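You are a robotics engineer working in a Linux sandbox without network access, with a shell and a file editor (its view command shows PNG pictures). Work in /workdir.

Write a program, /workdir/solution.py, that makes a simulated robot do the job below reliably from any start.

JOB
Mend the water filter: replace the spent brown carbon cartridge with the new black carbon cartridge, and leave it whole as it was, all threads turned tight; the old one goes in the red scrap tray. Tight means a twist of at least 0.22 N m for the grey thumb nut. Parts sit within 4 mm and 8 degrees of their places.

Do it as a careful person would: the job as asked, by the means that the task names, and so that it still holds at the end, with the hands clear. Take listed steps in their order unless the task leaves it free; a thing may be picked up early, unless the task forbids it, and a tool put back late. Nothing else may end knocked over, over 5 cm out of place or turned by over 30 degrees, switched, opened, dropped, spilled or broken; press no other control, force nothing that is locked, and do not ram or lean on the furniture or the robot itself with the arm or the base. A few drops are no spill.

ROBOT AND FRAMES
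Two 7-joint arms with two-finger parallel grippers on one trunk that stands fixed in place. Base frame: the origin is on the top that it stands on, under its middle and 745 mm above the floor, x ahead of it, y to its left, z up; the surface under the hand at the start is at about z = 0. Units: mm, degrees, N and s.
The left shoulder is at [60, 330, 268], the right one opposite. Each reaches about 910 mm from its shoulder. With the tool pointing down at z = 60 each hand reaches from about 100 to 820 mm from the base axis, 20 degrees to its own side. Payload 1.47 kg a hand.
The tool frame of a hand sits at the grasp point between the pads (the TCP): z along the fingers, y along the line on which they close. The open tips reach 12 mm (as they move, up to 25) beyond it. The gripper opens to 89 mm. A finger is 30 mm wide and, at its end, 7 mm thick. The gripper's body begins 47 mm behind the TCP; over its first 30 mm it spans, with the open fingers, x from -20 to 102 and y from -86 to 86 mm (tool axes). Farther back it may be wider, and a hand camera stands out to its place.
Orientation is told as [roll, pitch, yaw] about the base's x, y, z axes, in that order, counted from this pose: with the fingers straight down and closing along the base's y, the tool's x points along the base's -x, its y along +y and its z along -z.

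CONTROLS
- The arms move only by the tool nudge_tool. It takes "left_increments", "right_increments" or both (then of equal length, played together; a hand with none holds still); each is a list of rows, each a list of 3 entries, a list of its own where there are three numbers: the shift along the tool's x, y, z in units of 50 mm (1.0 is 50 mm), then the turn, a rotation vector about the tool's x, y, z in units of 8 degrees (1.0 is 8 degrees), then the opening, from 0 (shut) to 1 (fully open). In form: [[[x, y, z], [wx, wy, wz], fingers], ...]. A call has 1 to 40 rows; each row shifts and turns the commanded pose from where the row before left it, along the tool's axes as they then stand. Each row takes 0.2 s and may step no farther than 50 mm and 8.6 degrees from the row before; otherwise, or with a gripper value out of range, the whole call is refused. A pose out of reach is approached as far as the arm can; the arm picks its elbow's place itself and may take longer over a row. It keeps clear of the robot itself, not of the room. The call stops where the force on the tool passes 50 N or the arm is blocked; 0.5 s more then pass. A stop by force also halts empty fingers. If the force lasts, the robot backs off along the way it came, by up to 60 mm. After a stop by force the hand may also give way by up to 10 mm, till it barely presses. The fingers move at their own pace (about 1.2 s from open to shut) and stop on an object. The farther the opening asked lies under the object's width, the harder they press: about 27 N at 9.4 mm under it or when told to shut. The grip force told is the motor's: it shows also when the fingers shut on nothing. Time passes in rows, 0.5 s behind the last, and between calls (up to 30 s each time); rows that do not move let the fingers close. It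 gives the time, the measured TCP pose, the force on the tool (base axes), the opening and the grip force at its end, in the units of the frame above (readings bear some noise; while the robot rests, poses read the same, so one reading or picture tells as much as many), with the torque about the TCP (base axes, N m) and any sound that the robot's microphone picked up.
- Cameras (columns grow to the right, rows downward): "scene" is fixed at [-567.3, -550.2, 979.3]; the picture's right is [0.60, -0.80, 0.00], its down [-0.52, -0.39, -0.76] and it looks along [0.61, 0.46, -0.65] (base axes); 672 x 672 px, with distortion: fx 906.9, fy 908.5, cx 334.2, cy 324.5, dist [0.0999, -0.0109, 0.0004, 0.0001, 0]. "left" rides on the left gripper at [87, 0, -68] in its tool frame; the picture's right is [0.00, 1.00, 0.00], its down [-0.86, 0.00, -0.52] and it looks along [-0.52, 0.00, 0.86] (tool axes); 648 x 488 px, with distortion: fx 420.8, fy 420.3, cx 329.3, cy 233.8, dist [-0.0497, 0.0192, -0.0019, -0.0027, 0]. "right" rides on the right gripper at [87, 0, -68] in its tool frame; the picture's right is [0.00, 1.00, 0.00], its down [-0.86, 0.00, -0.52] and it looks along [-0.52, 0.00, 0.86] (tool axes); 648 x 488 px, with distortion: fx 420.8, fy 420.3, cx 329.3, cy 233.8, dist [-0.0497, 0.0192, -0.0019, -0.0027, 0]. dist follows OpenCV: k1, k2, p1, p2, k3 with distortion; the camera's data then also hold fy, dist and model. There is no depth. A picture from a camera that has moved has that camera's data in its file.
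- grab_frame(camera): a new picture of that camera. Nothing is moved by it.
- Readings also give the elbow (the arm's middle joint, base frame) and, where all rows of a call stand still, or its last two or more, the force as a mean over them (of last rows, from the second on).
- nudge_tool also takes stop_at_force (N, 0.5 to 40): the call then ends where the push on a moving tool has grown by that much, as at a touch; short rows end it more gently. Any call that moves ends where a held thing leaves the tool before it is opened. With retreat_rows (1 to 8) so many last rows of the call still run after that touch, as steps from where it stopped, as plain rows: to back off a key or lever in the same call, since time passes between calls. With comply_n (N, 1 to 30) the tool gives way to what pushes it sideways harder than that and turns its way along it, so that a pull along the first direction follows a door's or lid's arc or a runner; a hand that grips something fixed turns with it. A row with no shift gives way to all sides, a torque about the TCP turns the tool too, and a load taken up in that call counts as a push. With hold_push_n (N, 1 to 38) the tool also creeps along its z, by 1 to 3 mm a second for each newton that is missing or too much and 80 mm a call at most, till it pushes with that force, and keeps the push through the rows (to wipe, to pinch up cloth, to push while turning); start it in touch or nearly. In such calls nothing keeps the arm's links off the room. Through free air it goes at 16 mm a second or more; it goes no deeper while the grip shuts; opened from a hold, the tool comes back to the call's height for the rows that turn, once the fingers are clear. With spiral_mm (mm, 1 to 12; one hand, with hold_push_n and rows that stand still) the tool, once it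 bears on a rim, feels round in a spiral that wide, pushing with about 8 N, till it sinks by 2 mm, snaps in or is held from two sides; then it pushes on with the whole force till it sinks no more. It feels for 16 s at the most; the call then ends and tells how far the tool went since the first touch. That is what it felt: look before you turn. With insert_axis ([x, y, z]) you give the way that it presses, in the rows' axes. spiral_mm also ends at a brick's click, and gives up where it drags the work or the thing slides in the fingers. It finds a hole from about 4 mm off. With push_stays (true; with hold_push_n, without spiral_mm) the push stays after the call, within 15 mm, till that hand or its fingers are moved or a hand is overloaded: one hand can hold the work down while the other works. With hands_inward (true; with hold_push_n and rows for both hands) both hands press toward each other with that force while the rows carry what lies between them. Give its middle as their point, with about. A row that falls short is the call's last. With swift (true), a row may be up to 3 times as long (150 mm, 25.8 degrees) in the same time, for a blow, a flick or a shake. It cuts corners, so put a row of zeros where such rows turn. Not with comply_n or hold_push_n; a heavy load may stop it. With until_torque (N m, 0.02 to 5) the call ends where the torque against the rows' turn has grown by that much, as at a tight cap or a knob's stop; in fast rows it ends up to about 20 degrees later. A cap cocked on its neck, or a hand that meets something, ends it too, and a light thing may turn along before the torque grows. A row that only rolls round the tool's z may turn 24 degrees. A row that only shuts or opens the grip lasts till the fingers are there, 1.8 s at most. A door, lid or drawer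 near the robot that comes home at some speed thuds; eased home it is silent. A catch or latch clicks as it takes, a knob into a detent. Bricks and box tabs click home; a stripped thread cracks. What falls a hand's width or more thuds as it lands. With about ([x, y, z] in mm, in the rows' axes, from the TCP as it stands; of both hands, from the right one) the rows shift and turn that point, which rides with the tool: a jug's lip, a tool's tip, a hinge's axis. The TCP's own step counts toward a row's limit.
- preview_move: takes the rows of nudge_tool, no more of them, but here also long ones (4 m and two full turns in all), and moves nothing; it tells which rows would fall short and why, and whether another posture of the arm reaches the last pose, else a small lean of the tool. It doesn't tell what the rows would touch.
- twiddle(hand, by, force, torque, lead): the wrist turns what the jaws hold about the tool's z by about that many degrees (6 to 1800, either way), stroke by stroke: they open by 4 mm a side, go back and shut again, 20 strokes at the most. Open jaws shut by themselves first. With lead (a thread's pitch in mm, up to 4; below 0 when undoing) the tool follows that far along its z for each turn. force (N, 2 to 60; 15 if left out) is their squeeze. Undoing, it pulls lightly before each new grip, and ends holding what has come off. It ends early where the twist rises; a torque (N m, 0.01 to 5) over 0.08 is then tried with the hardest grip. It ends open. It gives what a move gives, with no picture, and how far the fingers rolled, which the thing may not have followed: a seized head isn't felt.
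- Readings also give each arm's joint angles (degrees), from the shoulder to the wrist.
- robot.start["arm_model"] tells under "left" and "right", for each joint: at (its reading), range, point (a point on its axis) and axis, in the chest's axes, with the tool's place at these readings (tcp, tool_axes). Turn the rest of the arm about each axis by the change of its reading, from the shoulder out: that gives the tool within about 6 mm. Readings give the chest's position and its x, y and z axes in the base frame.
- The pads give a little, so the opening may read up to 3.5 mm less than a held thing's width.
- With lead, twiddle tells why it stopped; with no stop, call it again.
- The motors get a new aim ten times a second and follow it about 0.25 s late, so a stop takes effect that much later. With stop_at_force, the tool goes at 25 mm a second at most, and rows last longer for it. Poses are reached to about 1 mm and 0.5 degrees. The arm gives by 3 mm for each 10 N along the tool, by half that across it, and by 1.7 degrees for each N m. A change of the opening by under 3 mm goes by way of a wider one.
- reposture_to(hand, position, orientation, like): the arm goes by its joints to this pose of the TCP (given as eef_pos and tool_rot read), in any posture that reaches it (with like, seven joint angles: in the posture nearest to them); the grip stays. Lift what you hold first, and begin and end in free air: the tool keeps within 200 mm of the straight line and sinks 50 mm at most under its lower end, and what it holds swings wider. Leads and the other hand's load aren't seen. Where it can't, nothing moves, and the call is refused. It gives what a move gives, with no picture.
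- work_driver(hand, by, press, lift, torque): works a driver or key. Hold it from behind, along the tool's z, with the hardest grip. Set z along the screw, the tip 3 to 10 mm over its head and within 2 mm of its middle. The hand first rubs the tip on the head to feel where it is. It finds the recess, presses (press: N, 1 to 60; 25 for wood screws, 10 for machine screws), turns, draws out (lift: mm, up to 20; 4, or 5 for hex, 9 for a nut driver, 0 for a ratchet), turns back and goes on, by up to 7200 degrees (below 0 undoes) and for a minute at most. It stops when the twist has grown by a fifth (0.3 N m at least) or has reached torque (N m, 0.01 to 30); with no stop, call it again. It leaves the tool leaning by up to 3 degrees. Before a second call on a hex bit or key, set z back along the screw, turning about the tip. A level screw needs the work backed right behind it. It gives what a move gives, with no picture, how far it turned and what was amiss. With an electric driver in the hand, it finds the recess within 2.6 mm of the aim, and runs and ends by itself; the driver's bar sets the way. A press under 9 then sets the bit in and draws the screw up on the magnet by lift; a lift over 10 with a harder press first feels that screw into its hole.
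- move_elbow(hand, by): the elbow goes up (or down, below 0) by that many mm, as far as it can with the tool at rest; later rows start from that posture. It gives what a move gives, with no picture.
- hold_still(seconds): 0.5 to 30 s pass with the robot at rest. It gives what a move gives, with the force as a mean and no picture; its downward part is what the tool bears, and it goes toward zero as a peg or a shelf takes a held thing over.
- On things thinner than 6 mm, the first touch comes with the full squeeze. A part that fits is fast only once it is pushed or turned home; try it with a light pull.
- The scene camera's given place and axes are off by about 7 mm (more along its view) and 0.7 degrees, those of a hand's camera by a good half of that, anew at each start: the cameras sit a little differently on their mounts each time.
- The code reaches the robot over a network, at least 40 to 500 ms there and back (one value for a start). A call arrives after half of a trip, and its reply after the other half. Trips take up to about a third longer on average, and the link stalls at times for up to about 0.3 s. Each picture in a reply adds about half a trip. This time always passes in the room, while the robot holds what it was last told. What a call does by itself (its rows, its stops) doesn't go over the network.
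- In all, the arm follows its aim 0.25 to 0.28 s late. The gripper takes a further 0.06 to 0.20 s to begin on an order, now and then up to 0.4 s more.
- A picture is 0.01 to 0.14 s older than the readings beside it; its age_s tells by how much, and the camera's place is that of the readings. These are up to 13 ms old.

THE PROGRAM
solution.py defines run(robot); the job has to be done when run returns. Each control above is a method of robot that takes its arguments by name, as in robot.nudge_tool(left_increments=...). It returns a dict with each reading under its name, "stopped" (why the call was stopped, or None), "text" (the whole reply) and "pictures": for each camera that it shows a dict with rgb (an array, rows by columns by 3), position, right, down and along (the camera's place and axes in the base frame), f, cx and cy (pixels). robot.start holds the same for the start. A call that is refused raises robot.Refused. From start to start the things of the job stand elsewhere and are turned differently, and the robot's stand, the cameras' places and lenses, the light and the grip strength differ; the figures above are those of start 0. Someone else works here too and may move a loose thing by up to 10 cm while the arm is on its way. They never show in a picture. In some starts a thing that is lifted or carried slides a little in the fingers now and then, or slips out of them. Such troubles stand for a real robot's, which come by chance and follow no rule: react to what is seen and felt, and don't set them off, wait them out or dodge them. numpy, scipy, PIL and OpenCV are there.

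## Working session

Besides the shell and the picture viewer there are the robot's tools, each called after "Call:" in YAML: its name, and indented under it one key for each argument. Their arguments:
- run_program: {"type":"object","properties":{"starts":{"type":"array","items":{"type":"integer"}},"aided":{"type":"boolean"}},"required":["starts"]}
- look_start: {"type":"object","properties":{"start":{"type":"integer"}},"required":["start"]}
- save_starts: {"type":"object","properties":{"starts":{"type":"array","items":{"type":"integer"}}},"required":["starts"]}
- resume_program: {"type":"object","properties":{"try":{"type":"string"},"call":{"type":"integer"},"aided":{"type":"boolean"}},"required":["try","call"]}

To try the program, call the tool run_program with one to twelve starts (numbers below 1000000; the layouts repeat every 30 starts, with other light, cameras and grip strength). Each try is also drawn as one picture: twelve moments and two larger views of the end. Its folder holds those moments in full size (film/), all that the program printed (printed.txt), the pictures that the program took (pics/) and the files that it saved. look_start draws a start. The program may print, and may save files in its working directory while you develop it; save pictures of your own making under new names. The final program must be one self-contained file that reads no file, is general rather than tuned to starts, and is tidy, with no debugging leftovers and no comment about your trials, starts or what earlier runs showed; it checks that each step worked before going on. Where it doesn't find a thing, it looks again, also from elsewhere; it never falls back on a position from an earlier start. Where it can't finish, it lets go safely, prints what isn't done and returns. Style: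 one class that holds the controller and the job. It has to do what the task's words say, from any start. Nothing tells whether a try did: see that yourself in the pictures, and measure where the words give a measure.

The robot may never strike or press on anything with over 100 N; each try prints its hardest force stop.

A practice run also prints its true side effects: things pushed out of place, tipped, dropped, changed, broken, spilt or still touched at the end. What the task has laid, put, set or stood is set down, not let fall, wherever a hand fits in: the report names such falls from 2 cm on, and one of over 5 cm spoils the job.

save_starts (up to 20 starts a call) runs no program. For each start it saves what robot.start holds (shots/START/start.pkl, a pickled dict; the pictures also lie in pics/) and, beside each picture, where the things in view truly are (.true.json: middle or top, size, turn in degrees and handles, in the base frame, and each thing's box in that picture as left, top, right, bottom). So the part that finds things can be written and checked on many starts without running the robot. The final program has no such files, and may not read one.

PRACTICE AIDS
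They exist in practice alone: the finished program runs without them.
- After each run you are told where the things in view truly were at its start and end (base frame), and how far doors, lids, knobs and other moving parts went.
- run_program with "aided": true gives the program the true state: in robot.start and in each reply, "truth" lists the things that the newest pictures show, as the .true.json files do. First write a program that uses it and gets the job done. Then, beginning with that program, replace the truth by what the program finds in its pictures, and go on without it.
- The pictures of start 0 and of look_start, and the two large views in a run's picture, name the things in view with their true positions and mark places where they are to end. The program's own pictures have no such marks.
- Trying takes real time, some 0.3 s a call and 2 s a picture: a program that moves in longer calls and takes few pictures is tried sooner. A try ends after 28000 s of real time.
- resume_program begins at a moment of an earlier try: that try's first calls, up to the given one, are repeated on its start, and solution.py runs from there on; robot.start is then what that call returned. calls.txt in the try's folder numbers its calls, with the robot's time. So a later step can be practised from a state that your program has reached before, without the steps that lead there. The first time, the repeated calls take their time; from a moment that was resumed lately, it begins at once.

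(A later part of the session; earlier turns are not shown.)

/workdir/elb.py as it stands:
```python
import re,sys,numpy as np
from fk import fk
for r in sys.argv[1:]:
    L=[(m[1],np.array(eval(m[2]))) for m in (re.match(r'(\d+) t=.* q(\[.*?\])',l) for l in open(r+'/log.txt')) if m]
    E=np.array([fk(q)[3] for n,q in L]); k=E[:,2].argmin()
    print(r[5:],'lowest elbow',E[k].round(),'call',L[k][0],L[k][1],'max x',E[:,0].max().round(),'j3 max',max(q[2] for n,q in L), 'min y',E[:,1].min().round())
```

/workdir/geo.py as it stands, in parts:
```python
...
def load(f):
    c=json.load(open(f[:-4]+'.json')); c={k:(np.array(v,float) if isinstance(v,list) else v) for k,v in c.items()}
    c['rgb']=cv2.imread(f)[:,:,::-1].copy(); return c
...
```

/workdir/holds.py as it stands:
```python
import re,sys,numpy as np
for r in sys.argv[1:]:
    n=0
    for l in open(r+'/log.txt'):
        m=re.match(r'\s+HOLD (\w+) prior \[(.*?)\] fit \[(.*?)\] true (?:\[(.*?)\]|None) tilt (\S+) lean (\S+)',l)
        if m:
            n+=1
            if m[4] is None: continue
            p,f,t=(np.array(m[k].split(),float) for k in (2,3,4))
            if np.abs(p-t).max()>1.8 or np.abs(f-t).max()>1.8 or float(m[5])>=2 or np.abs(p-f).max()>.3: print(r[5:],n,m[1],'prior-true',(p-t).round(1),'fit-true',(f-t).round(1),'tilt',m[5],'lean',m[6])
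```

```bash
cd /workdir && sed -n 820,1250p main.py
```

```text
        for heading in headings:
            points = self.body(np.r_[self.axis[:2], height, heading, 0], shape)
            if np.all(points[:, 2] > lookup(chart, points) + 5):
                runs[-1].append(heading)
            else:
                runs.append([])
        run = max(runs, key=len)
        if len(run) < 8:
            raise RuntimeError("there is no room to turn the hand over the filter")
        return run[0], run[-1]

    def measure_hold(self, view):
        """See whether the held part has sunk or tipped between the fingers."""
        point, axes = self.measured()
        sections = self.sections(self.held.name)
        foot, grip_axes = self.held.foot, self.held.axes
        pads = np.array([0.0, 0.0, 18.0])

        def slid(x):
            pitch = turned([0, x[1], 0])
            return pads + pitch @ (foot - pads) - x[0] * grip_axes[:, 2], pitch @ grip_axes

        def model(x):
            new_foot, new_axes = slid(x)
            return point + axes @ new_foot, axes @ new_axes, self.mount

        pitches = np.arange(-20.0, 21.0) if PARTS[self.held.name].radius > 20 else np.zeros(1)
        trials = np.stack(np.meshgrid(np.arange(-12.0, 12.5, 0.5), pitches), -1).reshape(-1, 2)
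        sharp = self.sharpness(view, sections, [model(x)[:2] for x in trials])
        merit = sharp - 0.006 * np.abs(trials[:, 0]) - 0.003 * np.abs(trials[:, 1])
        self.debug = trials[np.argmax(merit)], merit.max(), merit[len(merit) // 2]
        if merit.max() > max(0.6, merit[len(merit) // 2] + 0.04):
            self.held.foot, self.held.axes = slid(trials[np.argmax(merit)])

    # ---------------------------------------------------------------- handling

    def carrying_lean(self):
        """The lean at which the held part is upright."""
        upright = self.held.axes[:, 2]
        return np.degrees(np.arctan2(-upright[0], -upright[2]))

    def carrying_pose(self, place):
        """The pose in which the held part stands upright with its underside at a place."""
        pose = np.r_[place, self.pose[3], self.carrying_lean()]
        pose[:3] -= hand_axes(pose) @ self.held.foot
        return pose

    def foot(self):
        point, axes = self.measured()
        return point + axes @ self.held.foot

    def feel_down(self, depth, force=4.0):
        """Lower the hand until it touches something; tells whether it did."""
        return not self.move(self.pose - depth * RISE, pace=5.0, stop_at_force=force)

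    def rise(self, height):
        """Lift the hand; where the folded arm cannot go straight up, it goes a little outward too."""
        goal = self.pose + height * RISE
        outward = np.r_[toward(bearing(goal[:2] - SHOULDER)), 0, 0]
        return self.move(goal, pace=10.0) or not self.reading["stopped"] and self.move(goal + 12 * outward, pace=20.0)

    def feel_for_bore(self, push, width):
        """Press the held part down and let it circle until the rod's tip enters it."""
        down = (hand_axes(self.pose).T @ -UP).tolist()
        self.play(self.still(5), hold_push_n=push, spiral_mm=width, insert_axis=down)
        self.pose = np.r_[self.measured()[0], self.pose[3:]]
        self.check_hold()

    def reach_for(self, name, lean):
        """Put the open fingers around a part, wherever it is; returns its place, or None if there is no room."""
        spec = PARTS[name]
        on_filter, sighted = name in self.stack, False
        for _ in range(5):
            if on_filter:
                self.sight_filter()
            guess = self.axis + self.seats[name] * UP if on_filter else self.lying[name]
            self.opening = max(spec.width + 18, 70.0)
            if not self.hover(name, guess, lean, 45.0 if lean else 60.0, without=name):
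                return None
            place = self.find_part(self.photo(), name, guess, 20)
            if place is None and sighted:
                place = guess
            if place is None:
                if not on_filter:
                    self.sight_part(name)
                    sighted = np.linalg.norm(self.lying[name] - guess) < 5
                continue
            sighted = False
            if not on_filter:
                self.lying[name] = place
            if np.linalg.norm(place - guess) > 8:
                continue
            self.opening = spec.width + 18
            grasp = self.grasp_pose(name, place, *self.pose[3:])
            self.move(grasp + (spec.height - spec.tips + 10) * RISE, pace=15.0)
            self.trim()
            if not self.feel_down(self.pose[2] - grasp[2]) or self.pose[2] < grasp[2] + 2:
                self.trim()
                return place
            self.rise(grasp[2] + 50 - self.pose[2])
        raise RuntimeError(f"the fingers do not get around the {spec.label}")

    def squeeze(self, name):
        self.fingers(PARTS[name].width - 13)
        return -4.5 < self.width() - PARTS[name].width < 2

    def take_hold(self, name, place):
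        """Note that the part at a place is now in the shut fingers, which have drawn it to their middle."""
        point, axes = self.measured()
        heading = turned([0, 0, self.pose[3]])
        self.held = SimpleNamespace(name=name, foot=axes.T @ (place - point) * (1, 0, 1), axes=axes.T @ heading)
        self.lying.pop(name, None)
        self.seats[name] = PARTS[name].seat
        if name in self.stack:
            self.stack.remove(name)

    def pick(self, name, lean):
        """Take a part off the filter or the table; tells whether there was room for that."""
        spec = PARTS[name]
        on_filter = name in self.stack
        for _ in range(3):
            place = self.reach_for(name, lean)
            if place is None:
                return False
            if self.squeeze(name):
                break
            self.fingers(spec.width + 18)
            self.rise(45.0)
        else:
            raise RuntimeError(f"the {spec.label} cannot be gripped")
        if name == "nut" and on_filter and self.seats[name] == spec.seat:
            place = self.unscrew()
        self.take_hold(name, place)
        if not (self.move(self.pose + (ROD_TOP + 14 - place[2]) * RISE, pace=10.0) if on_filter else self.rise(36.0)):
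            raise RuntimeError(f"the {spec.label} does not come free")
        return True

    def let_go(self):
        self.held = None
        self.fingers(self.width() + 18)
        self.rise(30.0)

    def set_down(self, place, colour):
        """Stand the held part on a place that has to show a colour; tells whether that was done."""
        name = self.held.name
        if not self.hover(name, place, self.carrying_lean(), 40.0):
            return False
        view = self.photo()
        self.measure_hold(view)
        if self.around(view, colour, name, place) < 0.7:
            return False
        self.move(self.carrying_pose(place + 15 * UP), pace=12.0)
        if self.feel_down(25.0) and abs(self.foot()[2] - place[2]) < 6:
            self.lying[name] = np.r_[self.foot()[:2], place[2]]
            self.let_go()
            return True
        self.rise(40.0)
        return False

    def park(self):
        label = PARTS[self.held.name].label
        if not any(self.set_down(place, "wood") for place in self.parking_places(self.held.name)):
            raise RuntimeError(f"there is no free place for the {label}")
        return True

    def scrap(self):
        """Stand the held cartridge in the red tray and see that it is there."""
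        spots = [self.tray] + [self.tray + 20 * toward(angle) for angle in np.arange(0.0, 360.0, 60.0)]
        charts = self.charts()
        merits = [max(self.headings("old", spot, self.carrying_lean(), charts), default=(-99,))[0] for spot in spots]
        merits[0] += 12
        placed = any(self.set_down(spots[k], "red") for k in np.argsort(merits)[:-3:-1])
        if not placed:
            self.park()
        self.tray = self.search(self.find_tray, self.tray, 210.0, "red tray")
        if placed:
            self.sight_part("old")
        return self.lying["old"][2] > 0 and np.linalg.norm(self.lying["old"] - self.tray) < 45

    def aim_at_rod(self):
        """Bring the held part just over the rod's tip, in line with it; tells whether that was done."""
        name = self.held.name
        for _ in range(3):
            seat = self.axis + PARTS[name].seat * UP
            if not self.hover(name, seat, self.carrying_lean(), ROD_TOP + 20 - seat[2], without="blue"):
                return False
            view = self.photo()
            self.measure_hold(view)
            if self.filter_in_place(view):
                self.move(self.carrying_pose(self.axis + (ROD_TOP + 6) * UP), pace=10.0)
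                self.trim()
                return True
            self.sight_filter()
        return False

    def filter_in_place(self, view):
        sections = [self.bare_rod()] if PARTS[self.held.name].lean else [BASE]
        x, support = self.fit([view], sections, lambda x: (self.axis + np.r_[x, 0], LEVEL, self.mount),
                              np.array([1.0, 1.0]), (2.0, 1.2, 0.8))
        return support.mean() > 0.25 and np.linalg.norm(x) < 2.5

    def slide_down(self, goal):
        """Lower the held part, which is in line with the rod, until it rests at a height; tells whether it does."""
        entry = ROD_TOP - PARTS[self.held.name].mouth
        if entry < ROD_TOP and not self.feel_down(self.foot()[2] - entry - 6):
            self.trim()
        for force in (3.5, 4.5, 4.5, 5.0, 6.0, 8.0):
            touched = self.feel_down(self.foot()[2] - goal + 6, force)
            height = self.foot()[2]
            if height < goal + 4:
                return touched
            if abs(height - entry) < 5 and force > 4:
                self.feel_for_bore(6.0, 5.0)
                if self.foot()[2] > entry - 2:
                    break
            else:
                self.move(self.pose + np.r_[self.force()[:2] / 7.0, 1.0, 0, 0])
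        return False

    def press_on_cap(self):
        seat = PARTS["cap"].seat
        self.feel_down(self.foot()[2] - seat + 4, 3.0)
        self.feel_for_bore(14.0, 4.0)
        return "snap" in self.reading["text"] or abs(self.foot()[2] - seat) < 2.5

    def install(self):
        """Put the held part in its place on the filter; failing that, set it down to be taken anew."""
        name = self.held.name
        for _ in range(2):
            if not self.aim_at_rod():
                break
            if self.press_on_cap() if name == "cap" else self.slide_down(LOOSE_ON_ROD.get(name, PARTS[name].seat)):
                self.stack.append(name)
                if name == "nut":
                    self.screw_tight()
                self.let_go()
                return True
            self.move(self.pose + (ROD_TOP + 20 - self.foot()[2]) * RISE, pace=10.0)
        self.park()
        return False

    # ---------------------------------------------------------------- the thumb nut

    def stroke(self, heading, turn=24.0, **options):
        """Turn the gripped nut to a heading, following its thread; returns how far it went."""
        start = self.pose.copy()
        goal = start + (heading - start[3]) * np.array([0, 0, PITCH / 360, 1, 0])
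        self.move(goal, turn=turn, **options)
        return abs(self.pose[3] - start[3])

    def regrip_nut(self, heading, lift=0.0):
        self.fingers(PARTS["nut"].width + 11)
        self.move(np.r_[self.pose[:3] + lift * UP, heading, 0.0], turn=24.0)
        if not self.squeeze("nut"):
            raise RuntimeError("the fingers have lost the thumb nut")

    def nut_holds(self):
        """Whether the thread resists a light pull."""
        self.play(self.still(3))
        before = self.force()[2]
        self.move(self.pose + 2.5 * RISE, self.pose + 2.5 * RISE, self.pose + 2.5 * RISE)
        pull = before - self.force()[2]
        self.move(self.pose - 2.5 * RISE)
        return pull > 1.8

    def stroke_range(self):
        low, high = self.sweep(self.pose[2])
        ends = []
        for end in (low, high):
            for heading in np.linspace(end, self.pose[3], 12):
                if self.preview([np.r_[self.pose[:3], heading, 0.0]])[0]:
                    break
            ends.append(heading)
        if ends[1] - ends[0] < 30:
            raise RuntimeError("the wrist cannot turn the thumb nut")
        return ends

    def unscrew(self):
        """Undo the gripped nut until it is free of the thread; returns the place of its underside."""
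        low, high = self.stroke_range()
        start = self.pose[2]
        total = self.stroke(high)
        while total < THREAD_TURN or self.nut_holds():
            if total > 2 * THREAD_TURN:
                raise RuntimeError("the thumb nut does not come off")
            self.regrip_nut(low)
            total += max(self.stroke(high), 20.0)
        return np.r_[self.pose[:2], PARTS["nut"].seat + self.pose[2] - start]

    def screw_tight(self):
        """Run the held nut down its thread until it is snug, then give it the twist that makes it tight."""
        lift = self.grasp_pose("nut", self.foot(), 0.0, 0.0)[2] - self.measured()[0][2]
        self.held = None
        low, high = self.stroke_range()
        total, snug = 0.0, 0
        while total < 1.5 * THREAD_TURN and snug < 3:
            brisk = THREAD_TURN - 150 - total
            if brisk > 20:
                total += max(self.stroke(max(low, self.pose[3] - brisk), until_torque=0.15), 5.0)
            else:
                total += max(self.stroke(low, turn=6.0, until_torque=0.1), 5.0)
            if self.reading["stopped"] and total > THREAD_TURN - 400:
                snug += 1
                if self.last_twist(low, high):
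                    return
                self.regrip_nut(high)
            elif self.pose[3] < low + 5:
                self.regrip_nut(high, lift)
                lift = 0.0
        raise RuntimeError("the thumb nut does not draw tight")

    def last_twist(self, low, high):
        """Tighten the snug nut; tells whether the twist rose to what is asked."""
        if not low + 45 < self.pose[3] < high - 45:
            self.regrip_nut((low + high) / 2)
        self.reading = self.robot.twiddle(hand="right", by=32.0, torque=TIGHT, lead=PITCH)
        self.pose = self.measured_pose() * (1, 1, 1, 1, 0)
        self.opening = self.width()
        return "rose to the torque" in self.reading["text"]

    # ---------------------------------------------------------------- the job

    def recover(self, name):
        """Find a part that has left the fingers: it may have slid back onto the filter."""
        fell = self.lying.pop(name)
        self.fingers(PARTS[name].width + 18)
        if np.linalg.norm(fell - self.axis) < 15 and self.look_over(self.axis, 250.0):
            height = LOOSE_ON_ROD.get(name, PARTS[name].seat)
            if self.locate(self.photo(), self.sections(name), self.axis + height * UP, 6) is not None:
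                self.stack.append(name)
                self.seats[name] = height
                return
        self.lying[name] = fell
        self.sight_part(name)

    def transfer(self, name, deliver):
        """Take a part and deliver it, as often as it takes."""
        spec = PARTS[name]
        for _ in range(6):
            try:
                self.untangle()
                if deliver == self.install:
                    self.sight_filter()
                lean = spec.lean if name in self.stack or deliver == self.install else 0.0
                if self.pick(name, lean):
                    if deliver():
                        return
                elif name in self.lying and any(self.pick(name, other) for other in (0.0, 20.0, LEAN) if other != lean):
                    self.park()
                else:
                    raise RuntimeError(f"the hand cannot get at the {spec.label}")
            except InterruptedError as slip:
                print(slip)
                self.recover(name)
                if deliver == self.install and name in self.stack and name not in LOOSE_ON_ROD:
                    return
        raise RuntimeError(f"the {spec.label} does not get to its place")

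    def steps(self):
        steps = [(f"take off the {PARTS[name].label}", name, self.park) for name in COVERS]
        steps.append(("put the brown cartridge in the red tray", "old", self.scrap))
        return steps + [(f"fit the {PARTS[name].label}", name, self.install) for name in ["new"] + COVERS[::-1]]

    def give_up(self):
        """Set down whatever is held and take the hand away."""
        for measure in (lambda: self.held and self.foot()[2] > ROD_TOP and self.park(),
                        lambda: self.held and self.feel_down(self.foot()[2] + 10), self.let_go):
            try:
                measure()
            except (RuntimeError, InterruptedError, self.robot.Refused) as trouble:
                print(f"While letting go: {trouble}.")

    def work(self):
        steps = self.steps()
        try:
            self.make_room()
            self.survey()
            while steps:
                self.transfer(*steps[0][1:])
                steps.pop(0)
            self.sight_filter()
            print("The filter is mended.")
        except (RuntimeError, self.robot.Refused) as trouble:
            print(f"Stopped: {trouble}. Not done: {'; '.join(step[0] for step in steps) or 'the last look'}.")
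            self.give_up()


def run(robot):
    FilterRepair(robot).work()
```

```bash
cd /workdir && cat dev.py lg.sh chk.sh build.sh; tail -40 runs/019_start63/log.txt | cut -c1-230
```

```text
# ================= development wrapper =================
import pickle, time, os, traceback
DEV = {}
class Proxy:
    def __init__(s, robot, log):
        s.r = robot; s.log = log; s.start = robot.start; s.Refused = robot.Refused; s.n = DEV.get('call', 0); s.truth = {}; s.seen = {}; s.t0 = time.time(); s.pic = None
    def __getattr__(s, name):
        f = getattr(s.r, name)
        def call(**kw):
            s.n += 1
            short = {k: (len(v) if k.endswith('increments') else v) for k, v in kw.items() if k not in ('camera', 'like', 'orientation', 'insert_axis')}
            try: l = f(**kw)
            except s.Refused as e:
                s.log('%d %s %s REFUSED %s' % (s.n, name, short, e)); raise
            if name == 'grab_frame':
                s.pic = s.n; s.truth = {t['name']: t for t in l.get('truth') or []}
                s.log('%d photo' % s.n)
                for k, t in [i for i in s.truth.items() if 'centre' in i[1]]:
                    if k in s.seen and k.endswith(('tray', 'base', 'leaflet')) and np.linalg.norm(np.subtract(t['centre'], s.seen[k])) > 4: s.log('  MOVED', k, s.seen[k], t['centre'])
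                    s.seen[k] = t['centre']
                return l
            if name == 'preview_move':
                if 'every row' not in l['text']: s.log('%d preview %s' % (s.n, l['text'][:260].replace('\n', ' ')))
                return l
            skip = ('left_', 'right_', 'chest', 'clock', 'right joints', 'left joints', 'head', 'stops so far')
            ex = ' | '.join(t[:220] for t in l['text'].split('\n') if t and not t.startswith(skip))
            s.log('%d t=%.0f/%.0f %s %s p%s r%s F%s T%s w%s q%s e%.0f %s' % (s.n, l['clock'], time.time() - s.t0, name[:5], ' '.join('%s=%s' % (k[:7], v) for k, v in short.items()), l['right_eef_pos'], [round(v) for v in l['right_tool_rot']], l['right_ft_force'], l['right_ft_torque'][2], l['right_gripper_width'], [round(v) for v in l['right_joint angles']], l['right_elbow'][2], ex))
            return l
        return call
TRUE = dict(blue='blue mineral cartridge', old='spent brown carbon cartridge', new='new black carbon cartridge', spacer='orange spacer disc', pleated='white pleated cartridge', housing='clear filter housing', nut='grey thumb nut', cap='yellow end cap')
STATE = ('seats', 'pose', 'opening', 'mount', 'ground', 'axis', 'spout', 'tray', 'stack', 'lying', 'held')
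class Dev(FilterRepair):
    def __init__(s, robot):
        s.file = open('log.txt', 'w'); s.events = []; s.done = 0
        super().__init__(Proxy(robot, s.log))
    def log(s, *a):
        print(*a, file=s.file); s.file.flush()
    def true(s, name):
        t = s.robot.truth.get(TRUE[name])
        return None if t is None else np.array(t['centre']) - PARTS[name].height / 2 * UP
    def true_axis(s):
        t = s.robot.truth.get('water filter base')
        return None if t is None else np.r_[(np.array(t['centre']) - 11.5 * toward(t['yaw'] + 90))[:2], 0]
    def record(s, kind, **kw):
        s.events.append(dict(kind=kind, pic=s.robot.pic, truth=s.robot.truth, reading={k: v for k, v in s.reading.items() if k.startswith('right')}, state=pickle.loads(pickle.dumps({k: getattr(s, k) for k in STATE if k != 'ground'})), **kw))
        pickle.dump(s.events, open('events.pkl', 'wb'))
    def find_part(s, view, name, guess, radius):
        s.record('part', name=name, guess=guess, radius=radius)
        p = super().find_part(view, name, guess, radius); t = s.true(name)
        s.log('  PART', name, None if p is None else p.round(1), 'true', t, 'guess', guess.round(1), 'tilt', (s.robot.truth.get(TRUE[name]) or {}).get('tilt'), 'q', max([(round(float(a), 2), round(float(b), 2)) for _, a, b in getattr(s, 'debug', []) if np.ndim(_) == 1] if isinstance(getattr(s, 'debug', 0), list) else [], default=None))
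        if DEV.get('help') and t is not None and radius < 100 and np.linalg.norm(t - guess) < radius and (p is None or np.linalg.norm(p - t) > 2.5):
            s.log('  HELPED'); p = t
        return p
    def find_filter(s, view, radius=130):
        s.record('filter')
        p = super().find_filter(view, radius); t = s.true('blue')
        s.log('  FILTER', s.stack[-1], None if p is None else p.round(1), 'blue', t, 'base', (s.robot.truth.get('water filter base') or {}).get('centre'), (s.robot.truth.get('water filter base') or {}).get('yaw'))
        if DEV.get('help') and t is not None and (p is None or np.linalg.norm((p - t)[:2]) > 4):
            s.log('  HELPED'); p = t * (1, 1, 0)
        return p
    def measure_hold(s, view):
        s.record('hold'); n = s.held.name; a = s.foot()
        super().measure_hold(view); t = s.true(n)
        s.log('  HOLD', n, 'prior', a.round(1), 'fit', s.foot().round(1), 'true', t, 'tilt', (s.robot.truth.get(TRUE[n]) or {}).get('tilt'), 'lean', s.carrying_lean().round(1), np.round(s.debug[1:], 2))
    def recover(s, name):
        s.log('  SLIP', name, s.pose.round())
        pickle.dump(dict({k: getattr(s, k) for k in STATE}, done=s.done, call=s.robot.n, slipped=name), open('slip%d.pkl' % s.robot.n, 'wb'))
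        super().recover(name)
    def find_tray(s, view):
        s.record('tray'); p = super().find_tray(view); s.log('  TRAY', None if p is None else p.round(1), (s.robot.truth.get('red scrap tray') or {}).get('centre')); return p
    def set_down(s, place, colour):
        ok = super().set_down(place, colour)
        if not ok: s.log('  NOSET', place.round(), colour)
        return ok
    def preview(s, poses):
        ok = super().preview(poses)
        if not ok[0]: s.log('     to', poses[-1].round())
        return ok
    def filter_in_place(s, view):
        s.record('inplace'); ok = super().filter_in_place(view); s.log('  INPLACE', ok)
        return ok or bool(DEV.get('help'))
    def fit(s, views, sections, model, spread, *a):
        x, sup = super().fit(views, sections, model, spread, *a)
        if len(x) > 2 or spread[0] == 1: s.log('   fit', x.round(2), sup.round(2).tolist())
        return x, sup
    def survey(s):
        if 'state' in DEV: return
        super().survey(); s.log('  SURVEY axis', s.axis.round(1), 'spout', s.spout, 'tray', s.tray.round(), 'new', s.lying['new'].round(1))
    def make_room(s):
        if 'state' in DEV:
            st = pickle.load(open(DEV['state'], 'rb')); s.done = st.pop('done'); st.pop('call'); s.__dict__.update(st); return
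        super().make_room()
    def steps(s):
        st = super().steps()
        return st[pickle.load(open(DEV['state'], 'rb'))['done']:] if 'state' in DEV else st
    def transfer(s, name, deliver):
        s.log('=== STEP', s.done, name, deliver.__name__, 'call', s.robot.n)
        pickle.dump(dict({k: getattr(s, k) for k in STATE}, done=s.done, call=s.robot.n), open('state%d.pkl' % s.done, 'wb'))
        super().transfer(name, deliver); s.done += 1
        if s.done == DEV.get('until'): raise RuntimeError('dev stop')
def run(robot):
    d = Dev(robot)
    try: d.work()
    except Exception:
        d.log(traceback.format_exc()); print(traceback.format_exc()[-600:])
#!/bin/bash
# lg.sh run from to [width]
awk -v a=$2 -v b=$3 '{ if ($1 ~ /^[0-9]+$/) n=$1; if (n>=a && n<=b) print }' $1/log.txt | grep -v ' photo$' | sed -E 's/nudge right_i=//; s/stopped in row ([0-9]+) \(right hand\): the force on the tool changed.*/TOUCH/; s/right hand would fall short: //; s/, /,/g' | tr -s ' ' | cut -c1-${4:-170}
#!/bin/bash
for r in "$@"; do echo "#### $r  previews failed: $(grep -c ' preview ' $r/log.txt) elbows: $(grep -c ' move_ ' $r/log.txt)"; grep -nE 'leant on|SLIP|MOVED|NOSET|INPLACE False|(PART [a-z]+|FILTER [a-z]+) None|Traceback|REFUSED|repos.*right' $r/log.txt | tail -n +2 | sed -E 's/ F\[.*q\[/ q[/; s/, /,/g' | tr -s ' ' | cut -c1-150 | head -14; grep -v " move_ " $r/log.txt | grep -o "out of reach.*" | cut -c48-150 | head -4; grep -o 'fingers rolled.*' $r/log.txt | cut -c1-120; done; python3 elb.py "$@"
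#!/bin/bash
# usage: build.sh "help=1" [extra.py]
cd /workdir; cat main.py dev.py $2 > solution.py; echo "DEV.update($1)" >> solution.py; python3 -m py_compile solution.py
191 t=324/381 nudge right_i=23 p[180.2, 56.2, 250.9] r[0, 0, -137] F[0.5, 0.6, -0.5] T-0.02 w88.8 q[33, -17, 36, 127, 11, 67, 21] e562 
192 t=325/382 move_ hand=right by=300.0 p[180.2, 56.4, 250.9] r[0, 0, -137] F[1.1, 0.2, -0.3] T0.02 w88.8 q[33, -17, 36, 127, 11, 67, 21] e562 right hand out of reach, approached as far as the arm can: row 1
193 t=326/383 nudge right_i=1 p[180.2, 56.4, 250.9] r[0, 0, -137] F[0.2, 0.3, -0.9] T-0.01 w88.8 q[33, -17, 36, 127, 11, 67, 21] e562 
194 photo
  FILTER old [180.1  56.8   0. ] blue [179.  56.  32.] base [190.0, 53.0, 91.0] -108.0
195 preview right hand would fall short: row 21, 22, 23 (row 21: the arm would meet the other arm; short by 34.0 mm and 0.0 degrees; another posture of the arm reaches the last pose)
     to [178.  59.  98. 143.  35.]
196 preview right hand would fall short: row 21, 22, 23 (row 21: the arm would meet the other arm; short by 34.0 mm and 0.0 degrees; another posture of the arm reaches the last pose)
     to [178.  59.  98. 143.  35.]
197 preview right hand would fall short: row 21, 22, 23 (row 21: the arm would meet the other arm; short by 34.0 mm and 0.0 degrees; another posture of the arm reaches the last pose)
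     to [178.  59.  98. 143.  35.]
198 preview right hand would fall short: row 36, 37, 38 (row 36: the arm would meet the other arm; short by 33.0 mm and 0.0 degrees; another posture of the arm reaches the last pose)
     to [178.  59.  98. 143.  35.]
199 preview right hand would fall short: row 26, 27, 28 (row 26: the arm would meet the other arm; short by 31.0 mm and 0.0 degrees; another posture of the arm reaches the last pose)
     to [178.  59.  98. 143.  35.]
200 preview right hand would fall short: row 21, 22 (row 21: the arm would meet the other arm; short by 29.0 mm and 0.0 degrees; another posture of the arm reaches the last pose)
     to [178.  59.  98. 143.  35.]
201 preview right hand would fall short: row 13, 14, 15, 16, 19, 20 (row 13: the arm would meet the other arm; short by 0.0 mm and 3.0 degrees; another posture of the arm reaches the last pose)
     to [178.  59.  98. 143.  35.]
202 preview right hand would fall short: row 14, 15, 16, 17, 19, 20 (row 14: the arm would meet the other arm; short by 0.0 mm and 7.0 degrees; another posture of the arm reaches the last pose)
     to [178.  59.  98. 143.  35.]
203 preview right hand would fall short: row 14, 15, 16, 17, 19, 20 (row 14: the arm would meet the other arm; short by 0.0 mm and 7.0 degrees; another posture of the arm reaches the last pose)
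     to [178.  59.  98. 143.  35.]
204 preview right hand would fall short: row 31, 32, 34, 35 (row 31: the arm would meet the other arm; short by 6.0 mm and 0.0 degrees; another posture of the arm reaches the last pose)
     to [178.  59.  98. 143.  35.]
206 t=337/397 nudge right_i=23 p[177.5, 58.7, 143.6] r[0, -33, -37] F[0.0, 1.2, -0.2] T0.04 w74.3 q[49, 10, 40, 123, -34, 74, -36] e550 
207 t=338/398 nudge right_i=1 p[177.5, 58.5, 143.6] r[0, -33, -37] F[-0.4, -0.4, -0.6] T-0.02 w74.3 q[48, 10, 40, 123, -34, 74, -36] e550 
208 photo
  PART old [180.5  55.5  62. ] true [179.  56.  62.] guess [180.1  56.8  62. ] tilt 0 q (0.9, 0.88)
209 t=340/400 nudge right_i=1 p[177.3, 57.5, 128.9] r[0, -33, -37] F[0.0, -0.2, 0.4] T0.0 w74.3 q[49, 12, 40, 124, -35, 73, -35] e544 
210 t=341/401 nudge right_i=1 p[177.4, 57.6, 129.0] r[0, -33, -38] F[-0.1, 0.5, 0.8] T-0.03 w74.3 q[49, 12, 40, 124, -36, 73, -34] e543 
211 t=342/401 nudge right_i=1 p[177.3, 57.6, 129.1] r[0, -33, -37] F[0.4, 0.4, -0.4] T-0.02 w74.3 q[49, 12, 40, 124, -36, 73, -34] e543 
212 t=345/403 nudge right_i=7 stop_at=4.0 p[177.0, 57.9, 98.9] r[0, -33, -38] F[0.9, -0.6, 1.4] T-0.01 w74.3 q[50, 16, 39, 124, -39, 70, -30] e536 
213 t=346/403 nudge right_i=1 p[178.7, 57.5, 98.4] r[0, -35, -37] F[-0.7, 0.6, -0.6] T0.0 w74.3 q[51, 18, 38, 123, -40, 73, -30] e533 
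214 t=348/405 nudge right_i=1 p[178.4, 57.7, 98.8] r[0, -35, -37] F[-0.3, 0.2, 1.4] T0.0 w54.3 q[51, 18, 38, 123, -40, 73, -30] e533 
215 t=349/407 nudge right_i=14 p[177.1, 57.7, 105.5] r[0, -35, -37] F[-0.9, 0.6, -0.3] T-0.01 w54.3 q[51, 17, 39, 123, -39, 73, -30] e538 right hand out of reach, approached as far as the arm can: row 2 (row 2: the arm would meet 
216 t=350/409 nudge right_i=16 stop_at=4.0 p[177.4, 57.9, 98.6] r[0, -35, -37] F[-0.1, 0.2, 1.1] T0.02 w54.3 q[51, 18, 39, 123, -40, 73, -30] e533 stopped in row 3 (right hand): the force on the tool changed by as much as was aske
217 t=352/411 nudge right_i=1 p[177.5, 58.0, 98.6] r[0, -35, -37] F[-0.1, -0.1, 0.1] T0.0 w72.8 q[51, 18, 39, 123, -40, 73, -30] e533 
218 t=353/412 nudge right_i=4 p[178.3, 57.3, 107.0] r[0, -35, -37] F[-0.9, -0.6, 1.0] T0.01 w72.8 q[51, 17, 39, 123, -39, 73, -31] e537 right hand out of reach, approached as far as the arm can: row 2 (row 2: the arm would meet th
219 t=354/412 nudge right_i=2 p[178.2, 57.4, 106.9] r[0, -35, -37] F[-0.6, -0.3, 0.0] T-0.01 w72.8 q[51, 17, 39, 123, -39, 73, -31] e537 right hand out of reach, approached as far as the arm can: row 1 (row 1: the arm would meet t
```

```bash
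cd /workdir && ls runs/019_start63 | head -30; grep -m3 -n "left_elbow" -r runs/019_start63/*.txt | cut -c1-300; sed -n 1,8p runs/019_start63/calls.txt | cut -c1-300; cat fk.py; grep -n "SURVEY\|NOSET\|=== " runs/019_start63/log.txt; python3 - <<'E'
import pickle
s=pickle.load(open('/workdir/runs/019_start63/state5.pkl','rb'))
print({k:v for k,v in s.items() if k!='ground'})
E
```

```text
calls.txt
events.pkl
film
film.png
log.txt
pics
printed.txt
solution.py
state0.pkl
state1.pkl
state2.pkl
state3.pkl
state4.pkl
state5.pkl
1 2.3 s nudge_tool
2 5.9 s reposture_to
3 7.8 s reposture_to
4 8.9 s nudge_tool
5 9.9 s nudge_tool
6 10.3 s grab_frame
7 12.3 s nudge_tool
8 13.4 s nudge_tool
import pickle,numpy as np,re,sys
from scipy.spatial.transform import Rotation as Rot
st=pickle.load(open('/workdir/shots/1/start.pkl','rb')); M=st['arm_model']
def fk(q,h='right'):
    m=M[h]; pass
    R=np.eye(3); t=np.zeros(3); P=[]
    for k in range(7):
        j={n:m[n][k] for n in ('point','axis','at')}; p=np.array(j['point']); P.append(R@p+t)
        r=Rot.from_rotvec(np.array(j['axis'])*(q[k]-j['at']),degrees=True).as_matrix()
        t=t+R@(p-r@p); R=R@r
    P.append(R@np.array(m['tcp'])+t)
    return np.array(P)+[0,0,268]
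if __name__=='__main__':
    for f in sys.argv[1:]:
        last=None
        for l in open(f):
            if 'STEP' in l: print(l.strip())
            m=re.match(r'(\d+) t=.* p(\[.*?\]) r(\[.*?\]).* q(\[.*?\])',l)
            if m:
                q=np.array(eval(m[4])); P=fk(q)
                if (last is None or np.abs(P[3]-last).max()>60): print(m[1],np.round(eval(m[2])),m[3],q,'elbow',P[3].round()); last=P[3]
38:  SURVEY axis [179.5  56.4   0. ] spout -54.0 tray [260. 240.   4.] new [100.2 -97.2   0. ]
39:=== STEP 0 cap park call 38
65:=== STEP 1 nut park call 61
134:=== STEP 2 housing park call 125
156:=== STEP 3 pleated park call 146
178:=== STEP 4 spacer park call 167
202:=== STEP 5 old scrap call 189
{'seats': {'blue': 32, 'old': 62, 'new': 62, 'spacer': 92, 'pleated': 104, 'housing': 32, 'nut': 156, 'cap': 172}, 'pose': array([ 233.5468673 , -341.76214921,   59.2       ,   55.34664841,
         35.000041  ]), 'opening': 74.0, 'mount': array([ 2.47934246,  1.94816044, -0.83651115,  0.0377097 ,  0.43630864,
       -0.12317407]), 'axis': array([180.39198293,  56.89876311,   0.        ]), 'spout': np.float64(-54.0), 'tray': array([260., 240.,   4.]), 'stack': ['blue', 'old'], 'lying': {'new': array([100.21562137, -97.21996532,   0.        ]), 'cap': array([ 73.1721982 , 136.96096789,   0.        ]), 'nut': array([ 391.10222028, -200.05527246,    0.        ]), 'housing': array([281.26987274, -87.25708602,   0.        ]), 'pleated': array([ 391.78135648, -296.39893441,    0.        ]), 'spacer': array([ 231.01046704, -343.84551734,    0.        ])}, 'held': None, 'done': 5, 'call': 189}
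```

```bash
cd /workdir && ./lg.sh runs/019_start48 95 140 190; echo; ./lg.sh runs/019_start60 100 135 190
```

```text
95 t=129/160 12 p[186.5,-13.8,187.5] r[0,0,113] F[0.4,0.6,0.6] T-0.01 w48.8 q[26,-29,39,145,21,60,118] e542 
96 t=130/163 1 p[186.2,-13.8,187.8] r[0,0,113] F[-0.1,-0.2,-0.3] T0.0 w37.6 q[26,-29,39,145,21,60,118] e543 
97 t=134/172 12 p[185.6,-13.6,188.8] r[0,0,23] F[0.6,0.4,0.5] T0.04 w37.6 q[74,-23,-5,146,-2,57,-133] e559 
98 t=136/175 1 p[185.7,-13.4,189.7] r[0,0,23] F[0.0,0.0,-0.2] T0.0 w48.9 q[74,-23,-5,146,-2,57,-133] e558 
99 t=139/177 12 p[185.5,-14.3,189.3] r[0,0,113] F[-0.2,0.6,0.1] T0.02 w48.9 q[28,-29,38,145,20,60,118] e542 
100 t=141/179 1 p[186.5,-13.9,189.3] r[0,0,113] F[2.5,1.4,0.6] T0.0 w38.2 q[28,-29,38,145,20,60,118] e544 
101 t=144/188 12 p[185.6,-13.6,190.2] r[0,0,23] F[-1.3,3.1,-0.1] T-0.04 w38.2 q[75,-23,-6,146,-3,57,-132] e558 
102 t=145/190 1 p[185.6,-13.8,190.6] r[0,0,23] F[0.0,-0.5,0.3] T0.0 w48.8 q[75,-23,-6,146,-3,57,-132] e558 
103 t=148/193 12 p[185.5,-14.0,190.7] r[0,0,113] F[0.0,-0.5,0.7] T-0.02 w48.8 q[27,-30,38,145,21,60,118] e543 
104 t=150/195 1 p[186.0,-13.7,191.0] r[0,0,113] F[2.6,1.5,-0.5] T-0.02 w37.8 q[27,-29,38,145,20,60,118] e543 
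105 t=153/203 12 p[186.0,-13.2,191.8] r[0,0,23] F[-1.6,2.3,0.2] T-0.02 w37.8 q[74,-23,-6,145,-3,57,-133] e557 
106 t=154/205 1 p[186.5,-13.9,191.7] r[0,0,23] F[-0.1,-0.2,-0.3] T0.01 w48.9 q[74,-23,-6,146,-3,58,-133] e557 
107 t=157/207 12 p[186.0,-13.7,191.6] r[0,0,113] F[-0.5,0.5,-0.2] T-0.02 w48.9 q[28,-29,37,145,20,60,118] e544 
108 t=159/209 1 p[186.3,-13.5,191.8] r[0,0,113] F[1.6,0.5,0.3] T-0.02 w38.1 q[28,-29,37,145,20,60,118] e545 
109 t=162/219 12 p[185.6,-13.6,192.9] r[0,0,23] F[-2.5,2.9,-0.6] T0.01 w38.1 q[76,-23,-7,146,-3,57,-132] e559 
110 t=163/221 1 p[185.6,-13.6,192.8] r[0,0,23] F[0.2,-0.1,-0.5] T-0.03 w48.8 q[76,-23,-7,146,-3,57,-132] e559 
111 t=166/222 12 p[186.0,-14.2,193.1] r[0,0,113] F[0.0,-0.3,-1.0] T-0.04 w48.8 q[27,-30,38,145,21,61,118] e544 
112 t=168/224 1 p[186.3,-14.0,193.3] r[0,0,113] F[0.9,0.4,0.4] T-0.03 w38.2 q[27,-30,38,145,20,61,118] e544 
113 t=171/232 12 p[185.8,-13.8,193.7] r[0,0,23] F[-1.2,0.9,1.5] T-0.03 w38.2 q[74,-23,-6,146,-2,58,-133] e557 
114 t=172/236 3 p[185.7,-13.8,193.7] r[0,0,23] F[0.6,0.8,0.1] T-0.01 w38.2 q[74,-23,-6,146,-3,58,-132] e557 
115 t=174/238 3 p[186.1,-13.5,196.6] r[0,0,23] F[-2.2,-0.7,-0.5] T-0.03 w38.2 q[74,-23,-6,145,-2,58,-132] e557 
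116 t=175/240 1 p[185.7,-13.4,194.2] r[0,0,23] F[-1.3,-0.3,-0.9] T-0.02 w38.2 q[74,-23,-6,145,-2,58,-132] e559 
117 t=176/242 4 p[186.0,-14.0,225.6] r[0,0,23] F[0.9,0.2,-0.2] T0.01 w38.2 q[74,-25,-5,142,-2,64,-132] e555 
119 t=184/250 32 p[359.2,-233.4,71.4] r[0,0,-162] F[0.0,-0.2,-0.8] T0.0 w38.2 q[18,-12,0,160,0,32,0] e564 
120 t=185/251 1 p[358.8,-233.3,71.5] r[0,0,-162] F[0.1,0.2,0.2] T0.02 w38.2 q[18,-12,0,160,0,32,0] e564 
 HOLD nut prior [ 358.5 -233.5 41.3] fit [ 358.5 -233.5 42.3] true [ 358. -234. 42.] tilt 0 lean -0.1 [0.86 0.79]
122 t=187/254 2 p[359.3,-233.3,47.6] r[0,0,-162] F[-0.4,-0.9,-0.2] T0.01 w38.2 q[18,-7,0,161,0,26,0] e564 
123 t=189/256 6 stop_at=4.0 p[358.7,-233.4,29.9] r[0,0,-162] F[0.4,-0.3,0.9] T-0.01 w38.2 q[17,-3,1,161,0,22,1] e566 TOUCH
124 t=190/257 1 p[358.9,-233.3,29.8] r[0,0,-162] F[-0.5,-0.1,-0.2] T0.01 w55.9 q[17,-3,1,161,0,22,1] e566 
125 t=192/258 4 p[359.8,-232.9,59.5] r[0,0,-162] F[1.1,-0.2,-0.5] T0.02 w55.9 q[17,-10,1,160,0,29,0] e567 
=== STEP 2 housing park call 125
127 t=196/262 18 p[186.6,-14.0,249.1] r[0,0,-172] F[-0.1,0.2,0.2] T0.01 w88.9 q[29,-32,33,138,18,71,44] e540 
128 t=198/263 move_ hand=right by=300.0 p[186.9,-14.2,249.0] r[0,0,-172] F[-1.0,-0.4,0.2] T0.03 w88.9 q[36,-30,28,138,14,70,47] e547 right hand out of reach,approached as far as the arm can:
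129 t=199/264 1 p[186.8,-14.1,249.1] r[0,0,-172] F[-0.2,0.3,-0.4] T0.01 w88.9 q[36,-30,28,138,14,70,47] e546 
 FILTER housing [186.7 -14.1 0. ] blue [186. -13. 32.] base [195.0,-6.0,91.0] -53.0
132 t=202/268 11 p[186.2,-14.1,227.2] r[0,0,-112] F[0.3,0.9,0.3] T-0.05 w70.1 q[48,-27,19,141,9,64,-8] e548 
133 t=203/269 1 p[186.6,-13.8,227.4] r[0,0,-112] F[0.2,0.1,-0.9] T0.0 w70.1 q[47,-27,19,141,9,64,-8] e548 
 PART housing [186.3 -13.6 32. ] true [186. -13. 32.] guess [186.7 -14.1 32. ] tilt 0 q (0.95,0.93)
135 t=205/271 3 p[186.4,-12.9,189.9] r[0,0,-112] F[-0.7,0.0,-0.7] T-0.03 w47.9 q[47,-24,20,146,9,58,-7] e553 
136 t=206/272 1 p[186.4,-13.0,190.2] r[0,0,-112] F[0.2,0.0,0.1] T-0.03 w47.9 q[47,-24,20,146,9,58,-7] e556 
137 t=208/273 5 stop_at=4.0 p[186.2,-13.8,167.6] r[0,0,-112] F[0.6,-0.4,0.1] T0.01 w47.9 q[47,-22,20,148,9,53,-7] e560 
138 t=210/276 1 p[186.0,-14.2,167.2] r[0,0,-112] F[0.3,-1.1,0.1] T-0.03 w29.9 q[47,-22,20,148,9,53,-7] e560 
139 t=213/279 17 p[186.6,-13.1,295.5] r[0,0,-112] F[-0.2,-0.3,0.4] T0.02 w16.7 q[47,-28,18,131,8,76,-8] e548 stopped in row 15 (right hand): the held thing left the tool; the commanded pose 
 SLIP housing [186. -14. 296. 68. 0.]
140 t=215/280 1 p[186.5,-13.1,295.3] r[0,0,-112] F[0.2,-0.5,0.9] T0.03 w47.7 q[47,-28,18,131,8,76,-8] e548 

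100 t=136/189 12 p[146.0,-8.5,191.6] r[0,0,30] F[-3.1,-1.6,-0.2] T-0.02 w38.0 q[93,-26,-17,147,-9,58,-128] e554 
101 t=137/191 1 p[146.8,-7.8,191.4] r[0,0,30] F[-0.2,-0.8,-0.6] T0.02 w48.7 q[93,-26,-17,147,-8,58,-128] e554 
102 t=140/193 12 p[146.7,-7.4,192.6] r[0,0,120] F[0.3,-0.6,0.6] T0.01 w48.7 q[45,-28,28,146,15,59,123] e550 
103 t=141/195 1 p[146.1,-8.3,192.4] r[0,0,120] F[-3.0,-2.0,1.7] T0.01 w37.9 q[45,-28,28,146,15,60,122] e550 
104 t=144/202 12 p[146.0,-8.4,193.3] r[0,0,30] F[-0.2,0.1,-0.6] T-0.06 w37.9 q[92,-26,-16,147,-8,58,-128] e553 
105 t=146/204 1 p[146.0,-8.4,193.3] r[0,0,30] F[0.0,0.3,-0.7] T-0.01 w49.1 q[92,-26,-16,147,-8,58,-128] e553 
106 t=149/206 12 p[146.4,-7.6,193.0] r[0,0,120] F[0.0,0.1,-1.0] T0.02 w49.1 q[45,-28,28,146,15,59,123] e550 
107 t=150/207 1 p[145.9,-7.9,193.3] r[0,0,120] F[-1.9,-1.8,0.5] T0.0 w37.9 q[45,-28,28,146,15,60,122] e550 
108 t=153/214 12 p[146.4,-7.8,193.8] r[0,0,30] F[1.2,-0.6,0.9] T-0.02 w37.9 q[93,-26,-17,146,-9,58,-128] e555 
109 t=155/217 3 p[146.3,-7.9,193.8] r[0,0,30] F[0.0,-0.4,-0.2] T-0.01 w37.9 q[93,-26,-17,146,-9,58,-128] e555 
110 t=156/219 3 p[146.2,-7.7,197.1] r[0,0,30] F[0.7,-0.2,-0.6] T-0.05 w37.9 q[93,-26,-17,146,-9,59,-128] e555 
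111 t=156/221 1 p[146.2,-7.7,193.8] r[0,0,30] F[-0.2,-0.8,-0.9] T0.01 w37.9 q[93,-26,-17,146,-9,58,-128] e553 
112 t=158/222 4 p[146.0,-7.4,225.8] r[0,0,30] F[-1.1,1.0,-0.5] T-0.02 w37.8 q[93,-28,-16,142,-8,64,-128] e551 
114 t=162/227 13 p[297.0,9.0,70.8] r[0,0,-35] F[0.2,0.2,-0.1] T0.0 w37.8 q[76,6,-21,140,3,35,-92] e555 
115 t=163/229 1 p[296.9,9.0,71.2] r[0,0,-35] F[-0.4,0.2,-0.2] T-0.04 w37.8 q[76,6,-21,140,3,35,-92] e555 
 HOLD nut prior [297. 9. 41.4] fit [297. 9. 41.4] true [296. 9. 41.] tilt 0 lean 0.1 [0.83 0.82]
117 t=164/231 2 p[296.0,8.4,48.2] r[0,0,-35] F[-0.1,0.3,0.7] T0.01 w37.8 q[75,9,-20,141,5,31,-94] e550 
118 t=166/233 6 stop_at=4.0 p[295.6,8.0,29.9] r[0,0,-35] F[0.2,-0.4,0.7] T-0.03 w37.8 q[78,12,-22,141,9,28,-97] e541 TOUCH
119 t=167/234 1 p[295.7,8.1,29.8] r[0,0,-35] F[-0.6,0.5,-0.6] T0.01 w55.6 q[78,12,-22,141,9,28,-97] e541 
120 t=168/234 4 p[296.7,7.5,60.8] r[0,0,-35] F[0.1,0.1,0.7] T0.03 w55.6 q[78,7,-23,141,5,33,-93] e551 
=== STEP 2 housing park call 120
122 t=172/237 14 p[144.6,-7.3,250.5] r[0,0,-45] F[0.0,0.4,-1.3] T0.01 w88.4 q[82,-28,-6,139,-3,68,-57] e552 
123 t=173/238 1 p[144.9,-7.2,250.4] r[0,0,-45] F[-1.1,-0.1,0.2] T0.01 w88.4 q[82,-28,-6,139,-3,68,-57] e548 
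 FILTER housing [146.1 -7.7 0. ] blue [146. -8. 32.] base [157.0,-12.0,91.0] -108.0
126 t=176/241 11 p[146.3,-7.4,229.0] r[0,0,-105] F[0.0,-0.6,0.4] T-0.01 w69.8 q[70,-27,4,142,2,64,-2] e554 
127 t=177/241 1 p[146.3,-7.7,229.0] r[0,0,-105] F[0.2,0.4,-0.8] T0.03 w69.8 q[70,-27,4,142,2,64,-2] e554 
 PART housing [146. -8.2 32. ] true [146. -8. 32.] guess [146.1 -7.7 32. ] tilt 0 q (0.95,0.93)
129 t=178/244 3 p[147.1,-9.3,191.2] r[0,0,-105] F[0.0,0.1,1.3] T0.0 w47.8 q[70,-25,4,147,2,58,-2] e555 
130 t=179/244 1 p[146.2,-8.2,190.2] r[0,0,-105] F[-0.2,-0.4,0.8] T0.01 w47.8 q[70,-24,5,147,2,57,-2] e556 
131 t=181/245 5 stop_at=4.0 p[146.4,-7.6,168.7] r[0,0,-105] F[-0.2,0.2,0.3] T-0.02 w47.8 q[70,-22,5,149,2,53,-2] e560 
132 t=181/246 1 p[145.4,-8.4,167.8] r[0,0,-105] F[0.2,-0.6,0.5] T-0.02 w47.8 q[70,-22,5,150,2,53,-2] e560 
133 t=183/248 1 p[145.4,-8.3,167.9] r[0,0,-105] F[-0.5,0.1,0.7] T0.01 w29.8 q[70,-22,5,150,2,53,-2] e560 
134 t=185/251 17 p[144.9,-8.9,224.8] r[0,0,-105] F[0.5,1.0,0.2] T0.01 w16.6 q[72,-27,3,143,2,64,-1] e551 stopped in row 8 (right hand): the held thing left the tool; the commanded pose is no
 SLIP housing [146. -8. 225. 75. 0.]
135 t=186/252 1 p[144.8,-9.1,224.5] r[0,0,-105] F[-0.9,0.4,0.4] T-0.03 w47.4 q[72,-27,3,143,2,64,-1] e551 
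```

```bash
cd /workdir && grep -n "=== \|SURVEY" runs/019_start60/log.txt; grep -n "out of reach" runs/019_start60/log.txt | grep -v move_ | cut -c1-60; grep -n "     to " runs/019_start60/log.txt | awk '{$1="";print}' | uniq -c; python3 holds.py runs/019_* | tail -30
```

```text
39:  SURVEY axis [146.2  -8.    0. ] spout -54.0 tray [260. 192.   4.] new [ 103.5 -220.7    0. ]
40:=== STEP 0 cap park call 39
63:=== STEP 1 nut park call 61
121:=== STEP 2 housing park call 120
186:=== STEP 3 pleated park call 172
210:=== STEP 4 spacer park call 195
233:=== STEP 5 old scrap call 217
264:=== STEP 6 new install call 247
302:=== STEP 7 spacer install call 282
331:=== STEP 8 pleated install call 308
357:=== STEP 9 housing install call 331
536:=== STEP 10 nut install call 434
599:=== STEP 11 cap install call 496
276:259 t=327/409 nudge right_i=7 stop_at=4.0 p[105.6, -220.
277:260 t=328/410 nudge right_i=3 p[105.7, -220.4, 64.4] r[0
     12  to [ 72. 120. 136. 118. 0.]
      6  to [ 71. 119. 136. 119. 0.]
     12  to [146. -8. 168. 75. -0.]
     12  to [146. -8. 168. 95. -0.]
     12  to [146. -8. 168. 55. -0.]
     12  to [146. -8. 168. 115. -0.]
     12  to [146. -8. 168. 35. -0.]
      7  to [146. -8. 168. 135. -0.]
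019_start37 1 cap prior-true [-0.2  0.   0.5] fit-true [-0.2  0.  -0.5] tilt 1 lean -0.2
019_start37 4 pleated prior-true [-0.3 -0.3  0.1] fit-true [ 0.  -0.2 -0.4] tilt 0 lean 0.9
019_start37 5 spacer prior-true [ 0.5  0.  -0.1] fit-true [0.5 0.  0.4] tilt 0 lean 35.0
019_start37 6 old prior-true [-0.7  1.   0.2] fit-true [-0.7  1.  -0.3] tilt 0 lean 35.1
019_start41 4 pleated prior-true [-0.1 -0.1  0.4] fit-true [0.2 0.  0.4] tilt 0 lean 1.2
019_start41 7 new prior-true [ 0.2  0.  -0.3] fit-true [-0.2  0.1  0.3] tilt 0 lean 36.1
019_start41 8 spacer prior-true [ 0.5  0.4 -0.7] fit-true [ 0.3  0.4 -0.1] tilt 0 lean 36.0
019_start46 3 housing prior-true [-0.3 -0.8  0.4] fit-true [-0.3 -0.8  0.9] tilt 0 lean -0.0
019_start46 9 pleated prior-true [-0.2  0.1  0.1] fit-true [-0.2  0.1  0.6] tilt 0 lean 0.2
019_start48 2 nut prior-true [ 0.5  0.5 -0.7] fit-true [0.5 0.5 0.3] tilt 0 lean -0.1
019_start48 3 housing prior-true [ 0.  -0.2  0.5] fit-true [ 0.  -0.2  0. ] tilt 0 lean -0.0
019_start48 5 spacer prior-true [-0.5 -1.2  0.3] fit-true [-0.5 -1.2 -0.2] tilt 0 lean 34.8
019_start48 9 pleated prior-true [-1.1 -0.8  0. ] fit-true [-0.8 -0.6 -0.5] tilt 0 lean 0.8
019_start49 4 pleated prior-true [ 0.1 -0.2  0. ] fit-true [ 0.4 -0.1  0.5] tilt 0 lean 1.0
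019_start49 8 spacer prior-true [-0.5 -0.3  0.2] fit-true [-0.5 -0.3 -0.3] tilt 0 lean 34.9
019_start52 4 pleated prior-true [-0.4 -0.4 -0.3] fit-true [-0.1 -0.4 -0.8] tilt 0 lean 1.1
019_start52 6 old prior-true [ 0.   0.5 -0.2] fit-true [ 0.7 -1.5 -1.3] tilt 1 lean 40.9
019_start52 8 spacer prior-true [ 0.4 -0.5 -0.1] fit-true [ 0.4 -0.5  0.4] tilt 0 lean 35.2
019_start52 9 pleated prior-true [-0.9 -0.5  0.1] fit-true [-0.6 -0.3  0.1] tilt 0 lean 1.3
019_start53 1 cap prior-true [-0.7  0.1  0.2] fit-true [-0.7  0.1  1.7] tilt 0 lean 0.2
019_start53 10 housing prior-true [0.4 0.3 0.2] fit-true [0.4 0.3 0.7] tilt 0 lean 0.0
019_start54 5 pleated prior-true [-0.1 -0.2  0.2] fit-true [0.1 0.  0.7] tilt 0 lean 0.8
019_start61 2 nut prior-true [-0.9 -0.4  3.3] fit-true [-0.9 -0.4 -0.7] tilt 0 lean 0.1
019_start61 4 pleated prior-true [0.6 0.4 0. ] fit-true [ 0.8  0.7 -0.5] tilt 0 lean 1.1
019_start61 5 spacer prior-true [-0.6 -0.5  0.5] fit-true [-0.6 -0.5  0. ] tilt 0 lean 35.1
019_start61 8 spacer prior-true [0.3 0.3 0.6] fit-true [0.3 0.3 0.1] tilt 0 lean 34.9
019_start61 9 pleated prior-true [0.2 0.6 0.5] fit-true [0.6 0.6 0.5] tilt 0 lean 1.0
019_start63 1 cap prior-true [ 0.1  0.5 -0.3] fit-true [0.1 0.5 1.2] tilt 0 lean -0.0
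019_start64 1 cap prior-true [ 0.6  0.1 -0.4] fit-true [0.6 0.1 0.6] tilt 0 lean -0.1
```

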